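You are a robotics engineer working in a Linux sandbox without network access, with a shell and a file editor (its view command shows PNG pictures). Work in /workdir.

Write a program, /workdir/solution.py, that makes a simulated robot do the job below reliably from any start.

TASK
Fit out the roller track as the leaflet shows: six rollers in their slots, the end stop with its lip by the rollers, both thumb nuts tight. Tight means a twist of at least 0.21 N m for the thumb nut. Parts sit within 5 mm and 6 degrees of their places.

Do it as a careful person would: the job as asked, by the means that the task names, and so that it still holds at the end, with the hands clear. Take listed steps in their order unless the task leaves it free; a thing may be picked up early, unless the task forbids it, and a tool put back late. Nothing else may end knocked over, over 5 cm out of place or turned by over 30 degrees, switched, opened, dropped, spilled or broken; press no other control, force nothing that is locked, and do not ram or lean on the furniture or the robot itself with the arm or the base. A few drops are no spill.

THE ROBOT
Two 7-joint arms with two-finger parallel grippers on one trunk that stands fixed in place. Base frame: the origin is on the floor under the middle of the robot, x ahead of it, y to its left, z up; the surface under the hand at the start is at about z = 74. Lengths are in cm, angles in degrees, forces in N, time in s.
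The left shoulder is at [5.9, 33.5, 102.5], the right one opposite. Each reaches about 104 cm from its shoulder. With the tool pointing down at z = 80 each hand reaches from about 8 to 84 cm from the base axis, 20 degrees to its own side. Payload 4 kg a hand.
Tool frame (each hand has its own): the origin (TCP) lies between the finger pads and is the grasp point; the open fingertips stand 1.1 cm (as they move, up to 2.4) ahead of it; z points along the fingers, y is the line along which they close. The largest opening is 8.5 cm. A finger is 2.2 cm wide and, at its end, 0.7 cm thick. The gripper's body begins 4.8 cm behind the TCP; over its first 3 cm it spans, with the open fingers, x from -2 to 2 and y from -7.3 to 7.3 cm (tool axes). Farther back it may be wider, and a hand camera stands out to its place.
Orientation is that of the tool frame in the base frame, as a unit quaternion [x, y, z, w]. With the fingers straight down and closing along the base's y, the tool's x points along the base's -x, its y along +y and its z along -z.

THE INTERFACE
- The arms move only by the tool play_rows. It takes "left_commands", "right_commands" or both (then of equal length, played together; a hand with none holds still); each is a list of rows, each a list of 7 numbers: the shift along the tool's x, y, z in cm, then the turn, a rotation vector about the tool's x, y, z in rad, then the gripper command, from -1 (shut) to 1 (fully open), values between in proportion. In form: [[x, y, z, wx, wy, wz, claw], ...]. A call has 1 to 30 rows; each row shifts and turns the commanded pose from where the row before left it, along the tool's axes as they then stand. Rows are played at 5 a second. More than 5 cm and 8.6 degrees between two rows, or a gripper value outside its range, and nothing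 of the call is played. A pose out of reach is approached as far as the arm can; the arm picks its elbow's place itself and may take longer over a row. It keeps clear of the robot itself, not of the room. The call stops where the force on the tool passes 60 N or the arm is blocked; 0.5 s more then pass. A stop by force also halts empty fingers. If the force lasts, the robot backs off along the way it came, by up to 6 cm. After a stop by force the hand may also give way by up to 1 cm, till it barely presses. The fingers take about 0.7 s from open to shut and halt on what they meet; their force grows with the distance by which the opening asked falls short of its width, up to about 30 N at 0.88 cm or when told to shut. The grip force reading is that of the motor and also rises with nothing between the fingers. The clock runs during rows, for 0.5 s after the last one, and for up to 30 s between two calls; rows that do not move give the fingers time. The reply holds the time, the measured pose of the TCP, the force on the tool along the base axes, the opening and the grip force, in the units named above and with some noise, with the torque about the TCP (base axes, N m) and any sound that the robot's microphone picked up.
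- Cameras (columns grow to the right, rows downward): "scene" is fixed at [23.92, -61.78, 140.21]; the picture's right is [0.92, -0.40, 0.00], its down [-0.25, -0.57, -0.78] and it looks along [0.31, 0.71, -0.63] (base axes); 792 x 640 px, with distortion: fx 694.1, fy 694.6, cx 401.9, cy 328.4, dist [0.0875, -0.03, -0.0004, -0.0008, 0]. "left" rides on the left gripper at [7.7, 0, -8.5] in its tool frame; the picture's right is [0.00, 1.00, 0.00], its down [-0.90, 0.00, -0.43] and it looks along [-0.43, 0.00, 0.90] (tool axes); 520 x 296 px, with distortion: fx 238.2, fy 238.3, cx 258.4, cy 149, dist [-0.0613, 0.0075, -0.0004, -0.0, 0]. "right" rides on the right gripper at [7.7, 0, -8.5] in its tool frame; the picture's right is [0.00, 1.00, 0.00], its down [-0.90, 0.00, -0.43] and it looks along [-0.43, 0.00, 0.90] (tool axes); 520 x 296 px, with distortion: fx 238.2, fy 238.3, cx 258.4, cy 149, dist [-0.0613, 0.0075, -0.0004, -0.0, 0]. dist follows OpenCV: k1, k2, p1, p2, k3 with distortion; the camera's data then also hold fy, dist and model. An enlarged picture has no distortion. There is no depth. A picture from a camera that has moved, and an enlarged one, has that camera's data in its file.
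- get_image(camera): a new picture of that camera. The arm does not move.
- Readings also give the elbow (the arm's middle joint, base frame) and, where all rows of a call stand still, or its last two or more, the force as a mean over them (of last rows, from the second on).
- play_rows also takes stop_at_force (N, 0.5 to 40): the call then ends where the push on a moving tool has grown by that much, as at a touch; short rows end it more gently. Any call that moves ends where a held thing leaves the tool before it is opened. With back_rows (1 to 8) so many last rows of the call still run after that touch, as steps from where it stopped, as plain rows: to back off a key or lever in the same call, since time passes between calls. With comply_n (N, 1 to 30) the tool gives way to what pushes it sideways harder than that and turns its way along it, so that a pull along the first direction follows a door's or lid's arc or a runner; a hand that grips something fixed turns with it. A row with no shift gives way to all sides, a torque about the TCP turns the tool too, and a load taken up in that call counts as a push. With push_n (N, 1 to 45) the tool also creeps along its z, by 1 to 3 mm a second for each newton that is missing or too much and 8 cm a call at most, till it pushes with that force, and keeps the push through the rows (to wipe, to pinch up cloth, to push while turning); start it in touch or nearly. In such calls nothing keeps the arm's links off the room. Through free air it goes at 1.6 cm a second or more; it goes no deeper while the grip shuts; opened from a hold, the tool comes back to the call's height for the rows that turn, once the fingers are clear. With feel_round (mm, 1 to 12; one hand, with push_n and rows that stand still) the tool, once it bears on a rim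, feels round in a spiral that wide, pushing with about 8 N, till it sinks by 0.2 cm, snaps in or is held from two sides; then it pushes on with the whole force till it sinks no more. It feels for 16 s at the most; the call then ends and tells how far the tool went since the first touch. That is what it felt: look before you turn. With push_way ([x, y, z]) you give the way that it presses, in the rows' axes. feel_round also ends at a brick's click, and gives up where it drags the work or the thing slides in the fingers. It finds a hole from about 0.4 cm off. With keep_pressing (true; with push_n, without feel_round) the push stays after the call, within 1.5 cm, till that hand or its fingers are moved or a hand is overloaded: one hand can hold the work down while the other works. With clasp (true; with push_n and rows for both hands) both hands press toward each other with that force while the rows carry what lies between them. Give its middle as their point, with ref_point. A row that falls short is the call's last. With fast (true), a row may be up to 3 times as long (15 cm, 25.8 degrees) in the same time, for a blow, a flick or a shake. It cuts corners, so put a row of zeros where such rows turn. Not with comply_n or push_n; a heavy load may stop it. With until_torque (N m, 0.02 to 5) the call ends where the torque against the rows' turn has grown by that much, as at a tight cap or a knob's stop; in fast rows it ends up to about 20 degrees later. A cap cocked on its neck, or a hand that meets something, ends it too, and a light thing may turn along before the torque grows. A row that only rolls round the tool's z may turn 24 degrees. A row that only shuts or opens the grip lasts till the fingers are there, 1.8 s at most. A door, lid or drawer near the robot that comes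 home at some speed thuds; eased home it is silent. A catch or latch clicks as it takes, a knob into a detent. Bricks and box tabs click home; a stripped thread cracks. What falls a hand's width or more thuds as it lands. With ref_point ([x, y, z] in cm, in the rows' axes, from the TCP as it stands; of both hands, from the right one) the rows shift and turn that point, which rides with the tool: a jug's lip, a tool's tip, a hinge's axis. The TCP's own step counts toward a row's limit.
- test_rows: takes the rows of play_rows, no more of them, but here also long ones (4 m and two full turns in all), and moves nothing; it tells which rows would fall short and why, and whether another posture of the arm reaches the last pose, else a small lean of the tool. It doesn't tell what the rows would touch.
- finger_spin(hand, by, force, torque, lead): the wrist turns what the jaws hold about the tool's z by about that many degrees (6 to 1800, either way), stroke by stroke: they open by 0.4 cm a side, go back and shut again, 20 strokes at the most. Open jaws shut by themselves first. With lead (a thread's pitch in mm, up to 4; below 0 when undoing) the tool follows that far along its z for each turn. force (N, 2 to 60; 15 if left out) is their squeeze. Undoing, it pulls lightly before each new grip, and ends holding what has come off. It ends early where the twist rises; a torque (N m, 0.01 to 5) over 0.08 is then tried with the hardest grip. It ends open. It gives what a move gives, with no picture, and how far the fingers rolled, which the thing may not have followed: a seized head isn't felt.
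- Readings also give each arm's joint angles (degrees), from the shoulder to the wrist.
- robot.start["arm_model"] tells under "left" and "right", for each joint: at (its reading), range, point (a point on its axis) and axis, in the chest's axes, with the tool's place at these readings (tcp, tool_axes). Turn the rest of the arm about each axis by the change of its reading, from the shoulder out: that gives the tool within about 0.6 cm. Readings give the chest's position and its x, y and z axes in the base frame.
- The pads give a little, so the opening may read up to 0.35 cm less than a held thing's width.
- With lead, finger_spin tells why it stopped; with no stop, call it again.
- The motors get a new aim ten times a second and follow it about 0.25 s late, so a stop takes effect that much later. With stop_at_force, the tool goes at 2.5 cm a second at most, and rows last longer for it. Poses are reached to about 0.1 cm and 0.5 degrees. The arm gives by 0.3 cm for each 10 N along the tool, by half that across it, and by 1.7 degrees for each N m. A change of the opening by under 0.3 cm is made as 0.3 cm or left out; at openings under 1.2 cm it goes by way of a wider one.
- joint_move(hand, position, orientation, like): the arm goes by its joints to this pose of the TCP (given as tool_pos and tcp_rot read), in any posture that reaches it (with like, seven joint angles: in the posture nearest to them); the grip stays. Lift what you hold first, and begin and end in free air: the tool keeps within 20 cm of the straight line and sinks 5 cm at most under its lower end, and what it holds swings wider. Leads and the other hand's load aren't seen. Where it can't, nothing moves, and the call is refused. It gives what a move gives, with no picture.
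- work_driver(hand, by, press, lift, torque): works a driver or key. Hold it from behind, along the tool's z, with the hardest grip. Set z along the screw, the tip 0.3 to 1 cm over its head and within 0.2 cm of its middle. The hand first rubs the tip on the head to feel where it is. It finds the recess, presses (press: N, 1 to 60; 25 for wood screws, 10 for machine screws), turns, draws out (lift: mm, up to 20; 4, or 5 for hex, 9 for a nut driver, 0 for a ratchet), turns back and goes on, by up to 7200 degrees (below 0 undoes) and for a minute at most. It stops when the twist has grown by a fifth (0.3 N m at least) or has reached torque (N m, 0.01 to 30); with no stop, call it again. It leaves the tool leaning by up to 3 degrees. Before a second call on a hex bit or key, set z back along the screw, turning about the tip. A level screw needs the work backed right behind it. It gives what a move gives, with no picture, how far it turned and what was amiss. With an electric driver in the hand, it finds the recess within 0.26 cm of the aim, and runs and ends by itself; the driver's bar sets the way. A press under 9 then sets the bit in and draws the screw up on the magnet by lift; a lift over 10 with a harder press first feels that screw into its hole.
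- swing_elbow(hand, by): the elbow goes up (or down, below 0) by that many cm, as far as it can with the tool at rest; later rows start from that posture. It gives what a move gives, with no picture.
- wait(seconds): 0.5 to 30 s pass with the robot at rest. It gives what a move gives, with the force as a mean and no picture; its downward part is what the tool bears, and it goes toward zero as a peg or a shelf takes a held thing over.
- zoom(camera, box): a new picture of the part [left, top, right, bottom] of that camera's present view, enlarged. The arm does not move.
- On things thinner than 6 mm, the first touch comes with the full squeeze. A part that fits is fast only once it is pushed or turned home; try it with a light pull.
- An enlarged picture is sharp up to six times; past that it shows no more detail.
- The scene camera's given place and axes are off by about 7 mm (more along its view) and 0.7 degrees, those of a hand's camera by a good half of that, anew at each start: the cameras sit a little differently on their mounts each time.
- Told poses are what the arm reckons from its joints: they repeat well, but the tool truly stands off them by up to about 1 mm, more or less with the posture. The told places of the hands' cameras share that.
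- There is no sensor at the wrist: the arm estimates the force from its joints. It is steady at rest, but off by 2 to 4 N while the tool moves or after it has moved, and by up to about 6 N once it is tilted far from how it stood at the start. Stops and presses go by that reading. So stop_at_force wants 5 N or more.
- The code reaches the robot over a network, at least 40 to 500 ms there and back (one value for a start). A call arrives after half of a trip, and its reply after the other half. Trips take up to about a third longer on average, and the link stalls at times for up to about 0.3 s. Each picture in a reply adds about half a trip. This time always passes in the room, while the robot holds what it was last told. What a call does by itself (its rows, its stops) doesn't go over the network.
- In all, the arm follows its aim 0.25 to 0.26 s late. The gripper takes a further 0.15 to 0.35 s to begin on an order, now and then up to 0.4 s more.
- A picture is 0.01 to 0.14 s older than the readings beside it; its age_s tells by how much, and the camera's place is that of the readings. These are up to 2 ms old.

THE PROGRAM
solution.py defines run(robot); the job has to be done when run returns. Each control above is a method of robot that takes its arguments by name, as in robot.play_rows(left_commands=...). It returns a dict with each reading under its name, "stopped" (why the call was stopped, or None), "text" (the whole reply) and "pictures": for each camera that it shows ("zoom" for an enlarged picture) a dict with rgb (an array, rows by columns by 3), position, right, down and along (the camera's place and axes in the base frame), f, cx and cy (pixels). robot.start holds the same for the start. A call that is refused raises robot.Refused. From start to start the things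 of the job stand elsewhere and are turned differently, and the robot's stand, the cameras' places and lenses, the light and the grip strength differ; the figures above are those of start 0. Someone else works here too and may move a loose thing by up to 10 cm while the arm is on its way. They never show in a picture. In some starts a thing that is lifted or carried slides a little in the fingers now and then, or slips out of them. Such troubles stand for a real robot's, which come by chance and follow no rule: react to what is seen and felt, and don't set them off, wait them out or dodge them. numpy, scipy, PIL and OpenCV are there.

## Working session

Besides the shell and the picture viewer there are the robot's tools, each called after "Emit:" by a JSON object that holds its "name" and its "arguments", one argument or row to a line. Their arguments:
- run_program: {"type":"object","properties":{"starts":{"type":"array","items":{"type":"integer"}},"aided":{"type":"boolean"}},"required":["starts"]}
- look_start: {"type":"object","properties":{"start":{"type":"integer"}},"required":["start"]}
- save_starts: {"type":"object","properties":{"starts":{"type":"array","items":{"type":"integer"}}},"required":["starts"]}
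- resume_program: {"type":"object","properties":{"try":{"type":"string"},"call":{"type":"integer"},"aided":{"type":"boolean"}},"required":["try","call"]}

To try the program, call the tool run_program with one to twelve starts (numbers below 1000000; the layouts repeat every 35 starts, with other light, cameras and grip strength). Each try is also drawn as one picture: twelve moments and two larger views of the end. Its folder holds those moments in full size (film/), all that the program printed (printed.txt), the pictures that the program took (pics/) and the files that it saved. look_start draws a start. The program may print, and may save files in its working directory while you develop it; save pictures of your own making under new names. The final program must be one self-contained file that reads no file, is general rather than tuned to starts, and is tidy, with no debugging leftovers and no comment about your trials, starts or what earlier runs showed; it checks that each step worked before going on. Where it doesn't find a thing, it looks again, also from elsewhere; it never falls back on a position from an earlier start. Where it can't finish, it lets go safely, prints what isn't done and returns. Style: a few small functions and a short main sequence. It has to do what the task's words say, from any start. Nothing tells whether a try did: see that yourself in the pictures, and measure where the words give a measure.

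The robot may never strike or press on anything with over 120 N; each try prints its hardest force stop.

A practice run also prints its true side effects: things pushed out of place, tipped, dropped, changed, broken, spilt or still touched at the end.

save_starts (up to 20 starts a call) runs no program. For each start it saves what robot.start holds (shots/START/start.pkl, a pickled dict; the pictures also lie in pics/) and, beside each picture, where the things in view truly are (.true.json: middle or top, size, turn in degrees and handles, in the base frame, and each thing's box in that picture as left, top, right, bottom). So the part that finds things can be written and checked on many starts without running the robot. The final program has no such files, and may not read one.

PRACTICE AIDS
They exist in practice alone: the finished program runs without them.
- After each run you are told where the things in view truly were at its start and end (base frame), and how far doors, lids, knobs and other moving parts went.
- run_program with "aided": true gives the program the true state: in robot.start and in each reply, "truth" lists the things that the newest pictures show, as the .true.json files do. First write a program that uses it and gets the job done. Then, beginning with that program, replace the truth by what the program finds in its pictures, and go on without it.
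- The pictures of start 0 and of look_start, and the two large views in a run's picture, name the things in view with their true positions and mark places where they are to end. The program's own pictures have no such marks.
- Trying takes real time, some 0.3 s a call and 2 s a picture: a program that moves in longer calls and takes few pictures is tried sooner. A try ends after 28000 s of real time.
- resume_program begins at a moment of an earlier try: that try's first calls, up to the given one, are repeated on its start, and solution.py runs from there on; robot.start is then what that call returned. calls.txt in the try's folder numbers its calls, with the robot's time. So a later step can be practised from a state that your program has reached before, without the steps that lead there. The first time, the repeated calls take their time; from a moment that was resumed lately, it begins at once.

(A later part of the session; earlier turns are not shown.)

```bash
cd /workdir; ls; wc -l src/*; cat dev/build.sh; cat src/a_geom.py src/b_vision.py
```

```text
__pycache__
dev
old
pics
runs
shots
solution.py
src
start0
  105 src/a_geom.py
  392 src/b_vision.py
  127 src/c_hand.py
   86 src/d_plan.py
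  314 src/e_job.py
 1024 total
#!/bin/bash
# build.sh [extra files]: all of src + extra -> solution.py   (dev/tail.py = logging)
cd /workdir; cat src/[a-e]_*.py "$@" > solution.py; python3 -m py_compile solution.py
"""Fit out the roller track: four steel rollers, two rubber rollers, the end stop, two thumb nuts.

Lengths are in cm and angles in degrees; a pose is a 4 x 4 matrix in the base frame.
The hand cameras are calibrated on the track itself. Every part is found by its colours
and measured by fitting its outline: before it is gripped, in the grip, and in its place.
"""
from collections import Counter, namedtuple
from contextlib import suppress
from copy import copy
from itertools import combinations, product

import cv2
import numpy as np
from numpy.linalg import inv, norm
from scipy.optimize import differential_evolution
from scipy.spatial.transform import Rotation

TABLE = 74.0
RAIL_TOP, AXLE_HEIGHT, STUD_TOP, STUD_X, STOP_PLATE = 5.0, 4.0, 6.75, 7.6, 0.4
NUT_SET_ON, NUT_TIGHT, THREAD = 6.9, 6.2, 0.125  # heights of its middle, and the pitch
SLOT_Y = [31.8, 26.8, 21.8, 16.8, 11.8, 6.8]
LEAFLET = ["steel", "steel", "steel", "rubber", "steel", "rubber"]  # from the open end to the stop


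# ---------------------------------------------------------------- poses and shapes

def pose(x=0.0, y=0.0, z=0.0, yaw=0.0, pitch=0.0, roll=0.0):
    return placed([x, y, z], Rotation.from_euler("ZYX", [yaw, pitch, roll], degrees=True).as_matrix())


def placed(position, axes):
    result = np.eye(4)
    result[:3, :3], result[:3, 3] = axes, position
    return result


def nudge(six):
    """The pose of a shift and a rotation vector."""
    return placed(six[:3], Rotation.from_rotvec(six[3:6], degrees=True).as_matrix())


def apply(at, points):
    return np.asarray(points, float) @ at[:3, :3].T + at[:3, 3]


def apart(a, b):
    return norm(a[:3, 3] - b[:3, 3])


def angle(a, b):
    return np.degrees(np.arccos(np.clip(np.dot(a, b), -1, 1)))


def box(xs, ys, zs):
    return np.array(list(product(xs, ys, zs)), float)


def turned(profile, sides=24):
    """Corners of a convex body round z; the profile lists (radius, z)."""
    a = np.arange(sides) * 2 * np.pi / sides
    return np.vstack([np.c_[r * np.cos(a), r * np.sin(a), np.full(sides, z)] for r, z in profile])


def track_shape():
    """Origin on the table between the studs, y along the rails. A shape is a list of convex bodies."""
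    bodies = [box((-9.5, 9.5), (-2.2, 2.2), (4.6, RAIL_TOP))]
    bodies += [box((-6.8, 6.8), ys, (0, 1.6)) for ys in ((3.45, 4.85), (33.15, 34.55))]
    cuts = [-2.2, *SLOT_Y[::-1], 34.8]
    for side, (a, b) in product((1, -1), zip(cuts, cuts[1:])):
        wall, first, last = (6.8 * side, 7.2 * side), a in SLOT_Y, b in SLOT_Y
        tooth = [box(wall, (a + first * gap, b - last * gap), [z])
                 for gap, z in ((0.47, 3.4), (0.47, 4.5), (0.75, RAIL_TOP))]
        bodies += [box((6.8 * side, 9.5 * side), (a, b), (0, 0.25)), box(wall, (a, b), (0, 3.6)), np.vstack(tooth)]
    return bodies


def roller_shape(radius):
    """Origin in the middle, x along the axle."""
    return [turned([(r, -half), (r, half)], sides)[:, [2, 0, 1]]
            for r, half, sides in ((radius, 6.3, 24), (1.35, 6.5, 24), (0.4, 8, 12))]


def stop_shape():
    """Origin under the middle of the plate, y toward the lip."""
    return [box((-9.5, 9.5), (-2, 2), (0, STOP_PLATE)), box((-3.6, 3.6), (1.6, 2), (0, 4.95))]


def nut_shape():
    """Origin in the middle; the knob, and the hub under it."""
    return [turned([(1.455, -0.4), (1.455, 0.8)]), turned([(0.75, -0.8), (0.75, -0.4)], 12)]


def tip_ahead(gap):
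    """How far the fingertips stand ahead of the TCP; they swing forward as they close."""
    return np.sqrt(5.75 ** 2 - (gap / 2 - 0.55) ** 2) - 3.3


def finger_shape(gap):
    tip, inner = tip_ahead(gap), gap / 2
    profiles = [(1.15, [(inner, tip), (inner + 0.75, tip), (inner + 1.4, tip - 3.2), (inner, tip - 3.8)]),
                (1.5, [(inner + 1.4, tip - 3.2), (inner + 3.2, tip - 4.8), (inner + 3.2, tip - 5.6), (inner, tip - 3.8)]),
                (2.0, [(inner, tip - 4.2), (inner + 3.2, tip - 5.2), (7.0, -8.0), (0.5, -7.0)])]
    return [np.array([(x, side * y, z) for x in (-half, half) for y, z in corners])
            for side in (1, -1) for half, corners in profiles]


# ---------------------------------------------------------------- seeing

# colour: the class of the outline's inside; faint: weight of an edge that parts no classes;
# patches: (class, outline of the patch, share that must show it, or must not if below 0);
# holes: lighter spots within the outline
Kind = namedtuple("Kind", "shape colour faint heights yaws patches holes", defaults=(0.0, (), (), (), ()))


def strip(xs, ys):
    return box(xs, ys, [0])[[0, 1, 3, 2], :2]


def disc(radius, x=0.0, y=0.0):
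    return turned([(radius, 0)], 12)[:, :2] + (x, y)


def roller_kind(radius, colour, share):
    patches = [(colour, strip(xs, (-1.1, 1.1)), share) for xs in ((-6, -2), (-2, 2), (2, 6))]
    patches += [(colour, strip((-6, 6), ys), -0.6) for ys in ((-2.9, -2.1), (2.1, 2.9))]
    patches += [(colour, strip((x, x + 1), (-1.3, 1.3)), -0.5) for x in (-8.2, 7.2)]
    patches += [("plain", strip((-6.2, 6.2), (-1.2, 1.2)), 0.7)]
    gleams = [box((6.5 * side, 7.9 * side), (-0.14, 0.14), [0.4]) for side in (1, -1)]
    return Kind(roller_shape(radius), "plain" if colour == "shiny" else "shade", 0.3, (2.3, 1.5, 4.0, 5.4), range(0, 180, 5), patches, gleams)


KINDS = {
    "track": Kind(track_shape(), "blue", 0.0, (0.0,), range(0, 360, 4),
                  [("blue", strip((x, x + 2), (y, y + 16)), 0.4) for x in (-9, 7) for y in (1, 18)]
                  + [("blue", strip((-8, 8), (-2.5, 1.5)), 0.5), ("blue", strip((-6, 6), (33, 35)), 0.3),
                     ("blue", strip((-4, 4), (7, 31)), -0.7)]),
    "steel": roller_kind(1.51, "shiny", 0.2),
    "rubber": roller_kind(1.55, "dark", 0.7),
    "stop": Kind(stop_shape(), "orange", 0.0, (0.0, 5.0), range(0, 180, 5),
                 [("orange", strip((x, x + 6), (-1.7, 1.7)), 0.6) for x in (-9, -3, 3)]
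                 + [("orange", strip((x, x + 1.5), (-2, 2)), -0.6) for x in (-11.5, 10)],
                 [turned([(0.5, STOP_PLATE / 2)]) + (x, 0, 0) for x in (-STUD_X, STUD_X)]),
    "nut": Kind(nut_shape(), "black", 0.0, (0.8, 6.2), [0],
                [("dark", disc(1.2), 0.75)] + [("dark", disc(0.7, *at), -0.25) for at in disc(2.8)[::2]]),
}


def ramp(value, low, high):
    return np.clip((value - low) / (high - low), 0, 1)


class View:
    """A hand camera's picture without distortion, scaled so that the table is (1, 1, 1)."""

    def __init__(self, hand, picture):
        self.hand, self.f, self.centre = hand, picture["f"], np.array([picture["cx"], picture["cy"]])
        axes = Rotation.from_matrix(np.c_[picture["right"], picture["down"], picture["along"]]).as_matrix()
        self.tool, self.told = hand.at, placed(apply(hand.at, [7.7, 0, -8.5]), axes)
        rgb = picture["rgb"].astype(np.float32)
        if "dist" in picture:
            lens, pinhole = (np.array([[self.f, 0, picture["cx"]], [0, fy, picture["cy"]], [0, 0, 1]])
                             for fy in (picture["fy"], self.f))
            maps = cv2.initUndistortRectifyMap(lens, np.array(picture["dist"], float), None, pinhole,
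                                               rgb.shape[1::-1], cv2.CV_32FC1)
            rgb = cv2.remap(rgb, *maps, cv2.INTER_CUBIC, borderMode=cv2.BORDER_REPLICATE)
        if hand.white is None:
            hand.white = np.median(rgb[:len(rgb) // 2].reshape(-1, 3), axis=0)
        self.rgb = cv2.GaussianBlur(np.maximum(rgb, 0) / hand.white, (0, 0), 0.6)
        self.classes = self.classify()
        self.free = np.ones(rgb.shape[:2], np.float32)

    @property
    def camera(self):
        return self.told @ self.hand.mount

    def without(self, things, margin=0.012):
        """The same view, blind where it shows these things (shape, pose)."""
        hidden = self.cover([self.project(apply(at, body)) for shape, at in things for body in shape])
        view = copy(self)
        view.free = self.free * (1 - cv2.dilate(hidden, np.ones((int(self.f * margin) * 2 + 1,) * 2, np.uint8)))
        return view

    def classify(self):
        red, green, blue = cv2.split(cv2.GaussianBlur(self.rgb, (0, 0), 0.6))
        light = (red + green + blue) / 3
        warmth = (red - blue) / (red + blue + 0.2)
        plain = ramp(abs(warmth), 0.2, 0.1)
        return {"blue": ramp(-warmth, 0.1, 0.25), "plain": plain, "light": light,
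                "orange": ramp((red - green) / (red + green + 0.1), 0.17, 0.27),
                "dark": ramp(light, 0.62, 0.42) * plain, "shade": np.clip(-np.log(light + 0.02), 0, 2) * plain,
                "black": np.clip(0.3 - np.log(np.max([red, green, blue], axis=0) + 0.02), 0, 2.5)}

    def project(self, points):
        """Pixels of points in the base frame; far outside the picture for those behind the camera."""
        camera = self.camera
        local = (points - camera[:3, 3]) @ camera[:3, :3]
        depth = local[..., 2:]
        return np.where(depth > 1.0, local[..., :2] / np.maximum(depth, 1.0) * self.f + self.centre, -1e5)

    def cover(self, bodies, scale=1):
        """Mask of what the projected bodies cover."""
        mask = np.zeros(np.array(self.rgb.shape[:2]) * scale, np.uint8)
        for pixels in bodies:
            pixels = pixels[pixels[:, 0] > -1e5]
            if len(pixels) > 2:
                hull = cv2.convexHull(np.round(((pixels + 0.5) * scale - 0.5) * 16).astype(np.int32))
                cv2.fillConvexPoly(mask, hull, 1, shift=4)
        return mask


def sample(image, pixels):
    return cv2.remap(image, pixels.astype(np.float32), None, cv2.INTER_LINEAR)


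def rim(body, pixels, step):
    """Points along the outline of a convex body, and the outward normals there."""
    start = cv2.convexHull(pixels.astype(np.float32), returnPoints=False)[:, 0]
    end = np.roll(start, -1)
    edge = pixels[end] - pixels[start]
    length = norm(edge, axis=1) + 1e-9
    walk = np.arange(step / 2, length.sum(), step) if pixels.min() > -1e4 else []
    k = np.searchsorted(length.cumsum(), walk)
    left = ((length.cumsum()[k] - walk) / length[k])[:, None]
    return np.c_[body[start[k]] * left + body[end[k]] * (1 - left), edge[k, ::-1] * (1, -1) / length[k, None]]


def outline(view, kind, at):
    """Points of the shape on its outline in the view, their pixels, and the outward normals there."""
    bodies = [view.project(apply(at, body)) for body in kind.shape]
    step = np.clip(np.ptp(np.vstack(bodies), axis=0).max() / 16, 1.0, 3.0)
    outer = np.vstack([rim(body, pixels, step) for body, pixels in zip(kind.shape, bodies)])
    inner = [rim(hole, view.project(apply(at, hole)), step / 2) * (1, 1, 1, -1, -1) for hole in kind.holes]
    points, normals = np.hsplit(np.vstack([outer, *inner]), [3])
    pixels = view.project(apply(at, points))
    keep = ((pixels > 3) & (pixels < np.array(view.rgb.shape[1::-1]) - 4)).all(axis=1)
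    if keep.any():
        beside = pixels[keep, None] + normals[keep, None] * np.array([1.2, 2.5])[:, None]
        covered = sample(view.cover(bodies, 2), beside * 2 + 0.5).any(axis=1) & (np.flatnonzero(keep) < len(outer))
        keep[keep] = ~covered & (sample(view.free, beside) > 0.9).all(axis=1)
    return points[keep], pixels[keep], normals[keep]


def find_edges(view, kind, pixels, normals, reach):
    """How far along each normal the object's edge lies, and whether there is one."""
    steps = np.arange(-np.ceil(reach) - 2.5, np.ceil(reach) + 2.6, 0.5)
    line = pixels[:, None] + normals[:, None] * steps[:, None]
    rgb, inside, free = (sample(image, line) for image in (view.rgb, view.classes[kind.colour], view.free))
    change = norm(rgb[:, 2:-6] - rgb[:, 6:-2], axis=2)
    parting = (np.maximum(inside[:, :-8] - inside[:, 8:], 0) + kind.faint) * free[:, 4:-4]
    before, here, after = change[:, :-2], change[:, 1:-1], change[:, 2:]
    steps, noise = steps[5:-5], 0.03 + 0.07 * rgb[:, 5:-5].mean(axis=2)
    strength = np.sqrt(here) * parting[:, 1:-1] * (here >= before) * (here >= after) * (here > noise) * (parting[:, 1:-1] > 0.25)
    best = np.arange(len(pixels)), (strength * (1 - 0.3 * abs(steps) / steps[-1])).argmax(axis=1)
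    fine = (after[best] - before[best]) / np.maximum(2 * here[best] - before[best] - after[best], 1e-6)
    return steps[best[1]] + np.clip(fine, -1, 1) / 4, strength[best] > 0


def edge_matches(view, kind, at, reach):
    """Outline points with the edges found within reach (cm) of them, and the number of points tried."""
    points, pixels, normals = outline(view, kind, at)
    if not len(points):
        return points, pixels, normals, 0
    scale = view.f / np.median(norm(apply(at, points) - view.told[:3, 3], axis=1))
    offset, found = find_edges(view, kind, pixels, normals, max(reach * scale, 1.5))
    return points[found], (pixels + normals * offset[:, None])[found], normals[found], len(points)


def adjust(sights, poses, count, reach):
    """The numbers x, each about 1 at most, that lay the outlines on the edges; and the share that lies there.

    sights: pairs of view and kind; poses(x): the thing's pose for each of them.
    """
    x, share = np.zeros(count), 0.0

    def misses(x):
        return np.concatenate([((view.project(apply(at, points)) - edges) * normals).sum(axis=1)
                               for (view, _), at, (points, edges, normals, _) in zip(sights, poses(x), matches)])

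    for near in (reach, reach * 0.7, reach * 0.4, 0.15, 0.1):
        matches = [edge_matches(*sight, at, near) for sight, at in zip(sights, poses(x))]
        trust = np.concatenate([np.full(len(points), 80 / max(tried, 40)) for points, _, _, tried in matches])
        if len(trust) < 12:
            return x, 0.0
        miss = misses(x)
        slopes = np.array([(misses(x + step) - miss) * 100 for step in np.eye(count) / 100])
        for soft in max(0.5, near * 4) * np.array([2, 1, 1, 1]):
            weighted = slopes * trust / (1 + (miss / soft) ** 2)
            step = -np.linalg.solve(weighted @ slopes.T + np.eye(count), weighted @ miss + x)
            x, miss = x + step, miss + step @ slopes
        share = (abs(miss) < 1.0).sum() / sum(match[3] for match in matches)
    return x, share


def fit(views, kind, at, freedom, pivot=np.eye(4), reach=0.5):
    """The pose near this one whose outline lies on the views' edges, and the share that does.

    freedom: how far it may plausibly shift along and turn about the axes of the pivot, which rides on it.
    """
    def poses(x):
        return [at @ pivot @ nudge(x * freedom) @ inv(pivot)] * len(views)

    x, share = adjust([(view, kind) for view in views], poses, 6, reach)
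    return poses(x)[0], share


def align(view, kind, at, moves):
    """Of the poses at @ move, the one whose outline meets the most edges."""
    points, _, normals = outline(view, kind, at)
    if len(points) < 8:
        return at
    poses = at @ moves
    pixels = view.project(points @ poses[:, :3, :3].transpose(0, 2, 1) + poses[:, None, :3, 3])
    change = norm(sample(view.rgb, pixels - normals * 1.5) - sample(view.rgb, pixels + normals * 1.5), axis=2)
    inside, outside = (sample(view.classes[kind.colour], pixels + normals * k) for k in (-2.5, 2.5))
    parting = np.maximum(inside - outside, 0) + kind.faint * inside
    evidence = np.sqrt(np.minimum(change, 0.8)) * np.minimum(parting, 0.6) * sample(view.free, pixels)
    return poses[evidence.sum(axis=1).argmax()]


def moves(**ranges):
    """All poses on a grid; each keyword of pose() gives (from, to, step)."""
    steps = [np.arange(low, high + step / 2, step) for low, high, step in ranges.values()]
    return np.array([pose(**dict(zip(ranges, values))) for values in product(*steps)])


def from_above(view, height, xs, ys):
    """The view's classes on a level grid at this height over the table; 0 where nothing is seen."""
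    pixels = view.project(np.stack([*np.meshgrid(xs, ys), np.full((len(ys), len(xs)), TABLE + height)], axis=-1))
    maps = {name: sample(image, pixels) for name, image in {**view.classes, "free": view.free}.items()}
    wide = cv2.getStructuringElement(cv2.MORPH_ELLIPSE, (int(3.4 / (xs[1] - xs[0])) | 1,) * 2)
    streak = cv2.morphologyEx(maps["light"], cv2.MORPH_TOPHAT, wide)
    maps["shiny"] = ramp(streak, 0.15, 0.35) * ramp(maps["light"], 0.8, 1.0) * maps["plain"]
    return {name: image * maps["free"] for name, image in maps.items()}


def search(view, kind, height, middle, span, cell=0.3):
    """Poses at this height where the view shows the kind's patches of colour, best first."""
    xs, ys = (np.arange(m - s, m + s, cell) for m, s in zip(middle, span))
    maps = from_above(view, height, xs, ys)
    half = int(max(norm(corners, axis=1).max() for _, corners, _ in kind.patches) / cell) + 2
    best, best_yaw = np.zeros((2, len(ys), len(xs)), np.float32)
    for yaw in kind.yaws:
        total, fits = 0.0, True
        for name, corners, need in kind.patches:
            kernel = np.zeros((2 * half + 1, 2 * half + 1), np.float32)
            cv2.fillConvexPoly(kernel, np.round(corners @ pose(yaw=yaw)[:2, :2].T / cell + half).astype(np.int32), 1)
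            seen, shown = (cv2.filter2D(maps[key], -1, kernel / kernel.sum(), borderType=cv2.BORDER_CONSTANT)
                           for key in ("free", name))
            share = shown / np.maximum(seen, 0.4)
            share = share if need > 0 else 1 - share
            total, fits = total + share * (0.5 + 0.5 * seen), fits & (share > abs(need))
            if not fits.any():
                break
        best_yaw[total * fits > best] = yaw
        best = np.maximum(best, total * fits)
    found = []
    while best.max() > 0 and len(found) < 10:
        row, column = np.unravel_index(cv2.GaussianBlur(best, (0, 0), 1).argmax(), best.shape)
        found.append(pose(xs[column], ys[row], TABLE + height, best_yaw[row, column]))
        cv2.circle(best, (int(column), int(row)), int(2.5 / cell), 0, -1)
    return found


PADS = Kind([box((-0.95, 0.95), ys, zs) * (1, side, 1) for side in (1, -1)
             for ys, zs in (((4.21, 5.02), (0.4, 0.94)), ((4.21, 4.22), (-2.3, 0.94)))], "shade")
SLIDES = {"track": moves(x=(-2, 2, 0.5), y=(-4, 4, 0.5), yaw=(-4, 4, 1)), "nut": moves(x=(-0.8, 0.8, 0.2), y=(-0.8, 0.8, 0.2))}
SLIDES["steel"] = SLIDES["rubber"] = SLIDES["stop"] = moves(x=(-3, 3, 0.25), y=(-1, 1, 0.2), yaw=(-6, 6, 1.5))
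ON_TABLE = [1, 1, 0, 0, 0, 2]
FREEDOM = {"track": [1, 1, 0.5, 0, 0, 2], "stop": [1, 1, 0.1, 0.3, 0.3, 3], "nut": [0.5, 0.5, 0.03, 0, 0, 0]}
FREEDOM["steel"] = FREEDOM["rubber"] = [1, 1, 0.1, 0, 0.4, 3]


def calibrate(views, track):
    """Find how a camera sits on its mount, from where its views show the wide open pads and the track."""
    hand, bare = views[0].hand, [copy(view) for view in views]
    hand.mount, camera = np.eye(4), inv(views[0].tool) @ views[0].told
    for view in bare:
        view.free = np.ones_like(view.free)
    shifts = camera @ moves(x=(-0.8, 0.8, 0.1), y=(-0.8, 0.8, 0.1), z=(-1.6, 1.6, 0.4)) @ inv(camera)
    hand.mount = np.median([inv(view.told) @ view.tool @ inv(align(view, PADS, view.tool, shifts)) @ view.told for view in bare], axis=0)
    track = fit(views, KINDS["track"], align(views[0], KINDS["track"], track, SLIDES["track"]), ON_TABLE, reach=0.8)[0]

    def poses(x):
        things = [view.tool for view in views] + [track @ nudge(x[6:] * ON_TABLE)] * len(views)
        return [view.camera @ inv(view.camera @ nudge(x[:6] * 0.35)) @ at for view, at in zip(views * 2, things)]

    sights = [(view, PADS) for view in bare] + [(view, KINDS["track"]) for view in views]
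    hand.mount = hand.mount @ nudge(adjust(sights, poses, 12, 0.35)[0][:6] * 0.35)


def resembles(view, name, at):
    """Whether enough of it is in sight and, for a roller, an axle stands out and the drum is of its kind."""
    def shown(image, xs, ys):
        return sample(image, view.project(apply(at, box(xs, ys, [0]))).reshape(len(xs), len(ys), 2))

    if sample(view.free, view.project(apply(at, np.vstack(KINDS[name].shape)))[None]).mean() < 0.45:
        return False
    if name not in LEAFLET:
        return True
    light = view.classes["light"]
    ends = [shown(light, side * np.array([7.3, 7.5, 7.7]), np.linspace(-0.9, 0.9, 13)).mean(axis=0) for side in (1, -1)]
    axle = max(end[4:9].max() - max(end[:4].min(), end[9:].min()) for end in ends)
    streak = np.median(shown(light, np.linspace(-5, 5, 11), np.linspace(-1.1, 1.1, 12)), axis=0).max()
    return axle > 0.13 and (streak > 0.75) == (name == "steel")


def measure(view, name, at):
    """The pose near this one at which the view shows such a thing, and how surely (0 to 1)."""
    starts = at, align(view, KINDS[name], at, SLIDES[name])
    return max((fit([view], KINDS[name], start, FREEDOM[name]) for start in starts), key=lambda one: one[1])


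def detect(views, name, heights, middle, span, doubtful=np.inf, known=()):
    """The poses at which the views show such a thing; the known ones, then those on which most views agree.

    Beyond x = doubtful one view is not enough, as it may show a drawing on the leaflet.
    """
    seen, found, size = [], [], np.maximum(np.ptp(np.vstack(KINDS[name].shape), axis=0), [0, 0, 7])
    for view, height in product(views, heights):
        for guess in search(view, KINDS[name], height, middle, span, 0.5 if name == "track" else 0.3):
            turns = (0, 180) if name == "stop" else (0,)
            at, share = max((measure(view, name, guess @ pose(yaw=turn)) for turn in turns), key=lambda one: one[1])
            seen += [(at, share, view)] * int(share > 0.55 and resembles(view, name, at))

    def support(at):
        return sum(max((share for there, share, source in seen if source is view and apart(at, there) < 1), default=0) for view in views)

    seen.sort(key=lambda one: -support(one[0]) - one[1] / 2)
    for at in [*known, *(at for at, _, _ in seen if at[0, 3] < doubtful or support(at) > 1)]:
        if not any((abs(inv(other) @ at)[:3, 3] < size).all() for other in found):
            found.append(at)
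    return found


def locate(views, name, at):
    """The pose near this one on which all views agree, now free in height too."""
    return fit(views, KINDS[name], at, np.maximum(FREEDOM[name], [0, 0, 0.5, 0, 0, 0]), reach=0.3)[0]


def blobs(views, colour, size, middle, span, cell=0.5):
    """The middles of the blobs of about this size that most views show in this colour."""
    xs, ys = (np.arange(m - s, m + s, cell) for m, s in zip(middle, span))
    votes = []
    for height in range(1, 8):
        maps = [from_above(view, height, xs, ys) for view in views]
        vote = sum(one[colour] for one in maps) / (sum(one["free"] for one in maps) + 0.5)
        votes.append(np.subtract(*(cv2.GaussianBlur(vote, (0, 0), size * share / cell) for share in (0.17, 0.85))))
    best = np.max(votes, axis=0)
    for _ in range(int(30 / size) + 1):
        row, column = np.unravel_index(best.argmax(), best.shape)
        yield np.array([xs[column], ys[row], TABLE + 1 + np.argmax(votes, axis=0)[row, column]])
        cv2.circle(best, (int(column), int(row)), int(size * 0.7 / cell), 0, -1)


def fit_fallen_stop(views, near):
    """The pose near this point, any way up, that best covers the orange in the views; and how surely (0 to 1)."""
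    gains = [(view.classes["orange"] * 2 - 1) * view.free for view in views]

    def loss(six):
        bodies = [apply(pose(*six), body) for body in KINDS["stop"].shape]
        covered = sum(cv2.copyTo(gain, view.cover(map(view.project, bodies))).sum() for view, gain in zip(views, gains))
        return 1000 * max(TABLE - 0.3 - np.vstack(bodies)[:, 2].min(), 0) - covered

    spread = np.outer([2.5, 2.5, 2.5, 100, 40, 50], [-1, 1])
    tries = [differential_evolution(loss, np.c_[[*near, yaw, 0, roll]] + spread, popsize=8, maxiter=50, polish=False).x
             for yaw, roll in product((0, 180), (0, 90, 180, 270))]
    x, y, z, yaw, pitch, roll = min(tries, key=loss)
    fallen = z > TABLE + 1 or abs(roll) > 15
    return fit(views, KINDS["stop"], pose(x, y, z, yaw, pitch, roll * fallen), [0.5, 0.5, 0.5, 5 * fallen, 5, 5], reach=0.4)


def fit_fallen_nut(views, near):
    """The pose near this point, flat or on its rim, that fits the views best; and how surely (0 to 1)."""
    tries = []
    for yaw, roll in [(0, 0), *product(range(0, 360, 45), [90])]:
        at = fit(views, KINDS["nut"], pose(*near, yaw, 0, roll), [1, 1, 1, 0, 0, 0], reach=1.0)[0]
        tries.append(fit(views, KINDS["nut"], at, [0.3, 0.3, 0.3, 0, roll / 9, 0], reach=0.3))
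    return max(tries, key=lambda one: one[1])


def right_way_up(name, at):
    """The same pose, but a flat lying nut is levelled, and upside down if its knob is down on the table."""
    if name != "nut" or abs(at[2, 2]) < 0.9:
        return at
    x, y, z = apply(at, [0, 0, 0.2])
    return pose(x, y, TABLE + 0.8, roll=180) if z < TABLE + 0.8 else pose(x, y, z - 0.2)


def find_fallen(views, name, middle, span, doubtful):
    """The poses, any way up, at which several views show such a thing. Beyond x = doubtful it has to lie low."""
    kind, colour = KINDS[name], KINDS[name].patches[0][0]
    for near in blobs(views, colour, np.ptp(np.vstack(kind.shape), axis=0).max(), middle, span):
        seeing = [view for view in views if sample(view.free, view.project(near)[None, None]).any()]
        if len(seeing) > 1 and (near[0] < doubtful or near[2] < TABLE + 3.5):
            at, share = (fit_fallen_stop if name == "stop" else fit_fallen_nut)(seeing, near)
            if share > 0.55:
                yield right_way_up(name, at)
```

```bash
cd /workdir; cat src/c_hand.py src/d_plan.py
```

```text
# ---------------------------------------------------------------- moving

DOWN = pose(pitch=180)
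UPPER_ARM, FOREARM, WRIST = 42.0, 31.4, 31.0
FOLDED, REACH = 30.0, 72.3  # from the shoulder to the wrist, at the least and at the most
ELBOW_UP = [-45, 15, -40, 100, 10, 65, 100]


class Setback(Exception):
    """A move went otherwise than meant."""


def unpack(at):
    """A tool pose as position, heading, and lean from straight down (rotation vector, level)."""
    axis = np.cross([0, 0, -1], at[:3, 2])
    lean = axis / max(norm(axis), 1e-9) * leaning(at)
    upright = inv(nudge(np.r_[0, 0, 0, lean])) @ at @ DOWN
    return np.r_[at[:3, 3], np.degrees(np.arctan2(upright[1, 0], upright[0, 0])), lean[:2]]


def pack(six):
    return nudge([*six[:3], *six[4:], 0]) @ pose(yaw=six[3]) @ DOWN


def leaning(at):
    return angle(at[:3, 2], [0, 0, -1])


def raised(at, by):
    return pose(z=by) @ at


class Hand:
    def __init__(self, robot, side):
        self.robot, self.side, self.sense = robot, side, 1 if side == "left" else -1
        self.shoulder = np.add(robot.start["chest position"], robot.start["arm_model"][side]["point"][1])
        self.mount, self.white, self.claw, self.took_at = np.eye(4), None, 1.0, None
        self.rest = pose(38, 42 * self.sense, 100, 90 * self.sense) @ DOWN
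        self.read(robot.start)

    def read(self, reply):
        self.at = placed(reply[self.side + "_tool_pos"], Rotation.from_quat(reply[self.side + "_tcp_rot"]).as_matrix())
        self.gap, self.joints = reply[self.side + "_finger_gap"], reply[self.side + "_joint angles"]
        return reply

    def play(self, rows, **options):
        return self.read(self.robot.play_rows(**{self.side + "_commands": rows}, **options))

    def stretch(self, at):
        """From the shoulder to the wrist, with the tool at this pose."""
        return apply(at, [0, 0, -WRIST]) - self.shoulder

    def bearing(self, at):
        return np.degrees(np.arctan2(*self.stretch(at)[1::-1]))

    def twist(self, at):
        """The last joint's angle that this pose needs with the elbow up."""
        return 180 - (self.sense * (unpack(at)[3] - self.bearing(at))) % 360

    def bend(self, at):
        """The angle between the forearm and the tool with the elbow up."""
        arm = self.stretch(at)
        dip = np.arccos((arm @ arm + FOREARM ** 2 - UPPER_ARM ** 2) / (2 * norm(arm) * FOREARM)) - np.arcsin(arm[2] / norm(arm))
        return angle(pose(yaw=self.bearing(at), pitch=np.degrees(dip))[:3, 0], at[:3, 2])

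    def can_reach(self, at):
        return FOLDED < norm(self.stretch(at)) < REACH and abs(self.twist(at)) < 160 and self.bend(at) < 110

    def drawn_in(self, at):
        """The pose, moved level toward the shoulder as far as needed to lie within reach."""
        arm = self.stretch(at)
        excess = max(1 - np.sqrt(REACH ** 2 - arm[2] ** 2) / norm(arm[:2]), 0)
        return pose(*(-arm[:2] * excess)) @ at

    def unwound(self, at, twist):
        """As unpack, with the heading that the last joint reaches without passing its end."""
        six = unpack(at)
        six[3] += 360 * np.round((self.bearing(at) + self.sense * (180 - twist) - six[3]) / 360)
        return six

    def move(self, *goals, step=4.0, **options):
        """Go through the poses in straight lines, step cm a row; False if something stopped the hand."""
        last, at, rows = self.unwound(self.at, self.joints[6]), self.at, []
        for goal in goals:
            six = self.unwound(goal, self.twist(goal))
            short = (six[3] - last[3] + 180) % 360 - 180
            six[3] = last[3] + short if abs(short) < 25 else six[3]
            change = six - last
            count = int(max(norm(change[:3]) / step, (abs(change[3]) + norm(change[4:])) / min(8, step * 4))) + 1
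            for k in range(1, count + 1):
                row, at = inv(at) @ pack(last + change * k / count), pack(last + change * k / count)
                rows.append([*row[:3, 3].tolist(), *Rotation.from_matrix(row[:3, :3]).as_rotvec().tolist(), self.claw])
            last = six
        rows += [[0] * 6 + [self.claw]]
        return not any(self.play(rows[k:k + 30], **options)["stopped"] for k in range(0, len(rows), 30))

    def settle(self, goal):
        """Go to the pose and trim what is left over."""
        for _ in range(4):
            self.move(goal, step=1.0)
            if apart(self.at, goal) < 0.04:
                return

    def unfold(self):
        """If the shoulder is bent the other way round, in which its first joint runs out, change the arm's posture."""
        if self.joints[1] < 0:
            self.read(self.robot.joint_move(hand=self.side, position=self.at[:3, 3].tolist(), like=ELBOW_UP,
                                            orientation=Rotation.from_matrix(self.at[:3, :3]).as_quat().tolist()))

    def grip(self, gap):
        self.claw = float(np.clip(gap / 4.25 - 1, -1, 1))
        self.play([[0] * 6 + [self.claw]] * 2)

    def spin(self, by, torque):
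        """Turn what lies between the fingers down a thread, and open. How far it went, and if it took the torque."""
        reply = self.read(self.robot.finger_spin(hand=self.side, by=by, force=15, torque=torque, lead=THREAD * 10))
        self.claw = self.gap / 4.25 - 1
        return reply.get("fingers rolled", 0), "rose to the torque" in (reply["stopped"] or "")

    def feel_in(self):
        """Bearing on a stud, feel round until the hole drops over it."""
        self.play([[0] * 6 + [self.claw]] * 2, push_n=7, feel_round=5, push_way=(-self.at[2, :3]).tolist())

    def look(self):
        view = View(self, self.robot.get_image(camera=self.side)["pictures"][self.side])
        return view.without([(finger_shape(self.gap), self.at)])

# ---------------------------------------------------------------- choosing a grip

# frames: where the pads may meet the part, with z against their way in; the later ones serve if it has fallen over;
# depth: how far the fingertips pass that; turns: yaws that leave the part the same;
# rolls: sideways slants that it gives way to as the fingers shut;
# slants: ways to set it aside, best first: level; so that it tips onto its foot; half righted; as it lies
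Hold = namedtuple("Hold", "frames depth width opening turns rolls slants")
STOP_FRAMES = [pose(0, 1.8, 3.3), pose(0, -1.8, 0.2, roll=90), pose(6.2, 1.7, 0.2, roll=-90), pose(-6.2, 1.7, 0.2, roll=-90)]
NUT_FRAMES = [pose(z=0.25), pose(z=0.25, pitch=90), pose(z=0.25, pitch=-90), pose(roll=180)]
HOLDS = {"steel": Hold([pose()], 0.75, 3.0, 4.1, (0, 180), range(-18, 19, 6), [pose()]),
         "rubber": Hold([pose()], 0.75, 3.1, 4.2, (0, 180), range(-18, 19, 6), [pose()]),
         "stop": Hold([frame @ pose(yaw=yaw) for frame in STOP_FRAMES for yaw in (0, 180)], 1.6, 0.4, 2.8, (0,),
                      range(-40, 41, 8), [pose(roll=roll) for roll in (0, -45, 50, -90, 128)]),
         "nut": Hold(NUT_FRAMES, 0.5, 2.9, 4.5, range(0, 360, 15), (0,),
                     [pose(pitch=pitch) for pitch in (0, 20, -20, 35, -35, 100, -100, 180)])}
LEANS, STEEP_LEANS = (0, 4, -4, 8, -8, 12, -12, 16, -16, 24, -24, 32, -32), (40, -40, 48, -48)
Plan = namedtuple("Plan", "cost hand part take give goal")


def grasp(hold, frame, lean, roll=0):
    """The tool's pose in the part's frame; leaning about the line along which they close, the pads grip by a corner."""
    tilt = np.sin(np.radians(lean))
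    pads = frame @ pose(x=-tilt * abs(tilt), z=0.9 * abs(tilt)) @ DOWN @ pose(roll=roll) @ pose(pitch=lean)
    return pads @ pose(z=hold.depth - tip_ahead(hold.width) - hold.width / 2 * abs(np.sin(np.radians(roll))))


def hand_points(gap):
    """Points all over the fingers, the camera and the wrist, in the tool's frame."""
    bodies = finger_shape(gap) + [box((4, 10.5), (-2.5, 2.5), (-12, -6.5)), turned([(4.7, -8), (4.7, -25)], 6)]
    return np.vstack([np.linspace(a, b, 8) for body in bodies for a, b in combinations(body, 2)])


class Relief:
    """The height of the table with these things (shape, pose) on it."""
    CELL, CORNER = 0.2, np.array([20, -70])

    def __init__(self, things):
        self.heights, layers = np.full((700, 450), TABLE, np.float32), []
        for corners in (apply(at, body) for shape, at in things for body in shape):
            levels = np.unique(corners[:, 2].round(1))
            layers += [(top, corners[corners[:, 2] > low - 0.06]) for low, top in zip(levels, levels[1:])]
        for top, corners in sorted(layers, key=lambda layer: layer[0]):
            cv2.fillConvexPoly(self.heights, cv2.convexHull(self.cells(corners).round().astype(np.int32)), top)
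        widened = (cv2.dilate(self.heights, cv2.getStructuringElement(cv2.MORPH_ELLIPSE, (size, size))) for size in (1, 3, 5, 7))
        self.heights = cv2.merge(list(widened))

    def cells(self, points):
        return (points[:, :2] - self.CORNER) / self.CELL

    def under(self, points):
        """For each point the greatest heights within 0, 1, 2 and 3 cells."""
        return sample(self.heights, self.cells(points)[None])[0]

    def tightness(self, points):
        """0 with room all round the points, more where things come close, endless where they touch."""
        margins = (points[:, 2:] > self.under(points) + 0.2).all(axis=0).sum()
        return (np.inf, 6, 1.5, 0.5, 0)[margins]


def crowding(points, edge):
    """How far the points pass a board that stands at this x and leans back, as the leaflet does."""
    return max((points[:, 0] - edge - (points[:, 2] - TABLE) * 0.45).max(), 0)


def best_plan(hands, part, goals, leans, relief, edge, chance):
    """The easiest way for one hand to take the part and set it at one of the goals, or None."""
    hold, plans = HOLDS[part.name], []
    points = hand_points(hold.opening), hand_points(hold.width + 0.7)
    edge = max(edge, apply(part.at, np.vstack(KINDS[part.name].shape))[:, 0].max())

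    def effort(hand, at, points):
        if leaning(at) > 50 or not (hand.can_reach(at) and hand.can_reach(raised(at, 3))):
            return np.inf
        points = apply(at, points)
        return norm(hand.stretch(at)) / 10 + (hand.twist(at) / 90) ** 2 + relief.tightness(points) + 3 * crowding(points, edge)

    for hand, frame, lean in product(hands, hold.frames, leans):
        give = grasp(hold, frame, lean)
        takes = [(pose(yaw=turn) @ grasp(hold, frame, lean, roll), abs(lean) / 8 + abs(roll) / 4)
                 for turn, roll in product(hold.turns, hold.rolls)]
        cost, take = min(((effort(hand, part.at @ take, points[0]) + extra, take) for take, extra in takes), key=lambda one: one[0])
        for goal in goals if cost < np.inf else ():
            total = cost + effort(hand, goal @ give, points[1]) + apart(part.at, goal) / 20
            plans.append(Plan(total + chance(), hand, part, take, give, goal))
    return min((plan for plan in plans if plan.cost < np.inf), key=lambda plan: plan.cost, default=None)
```

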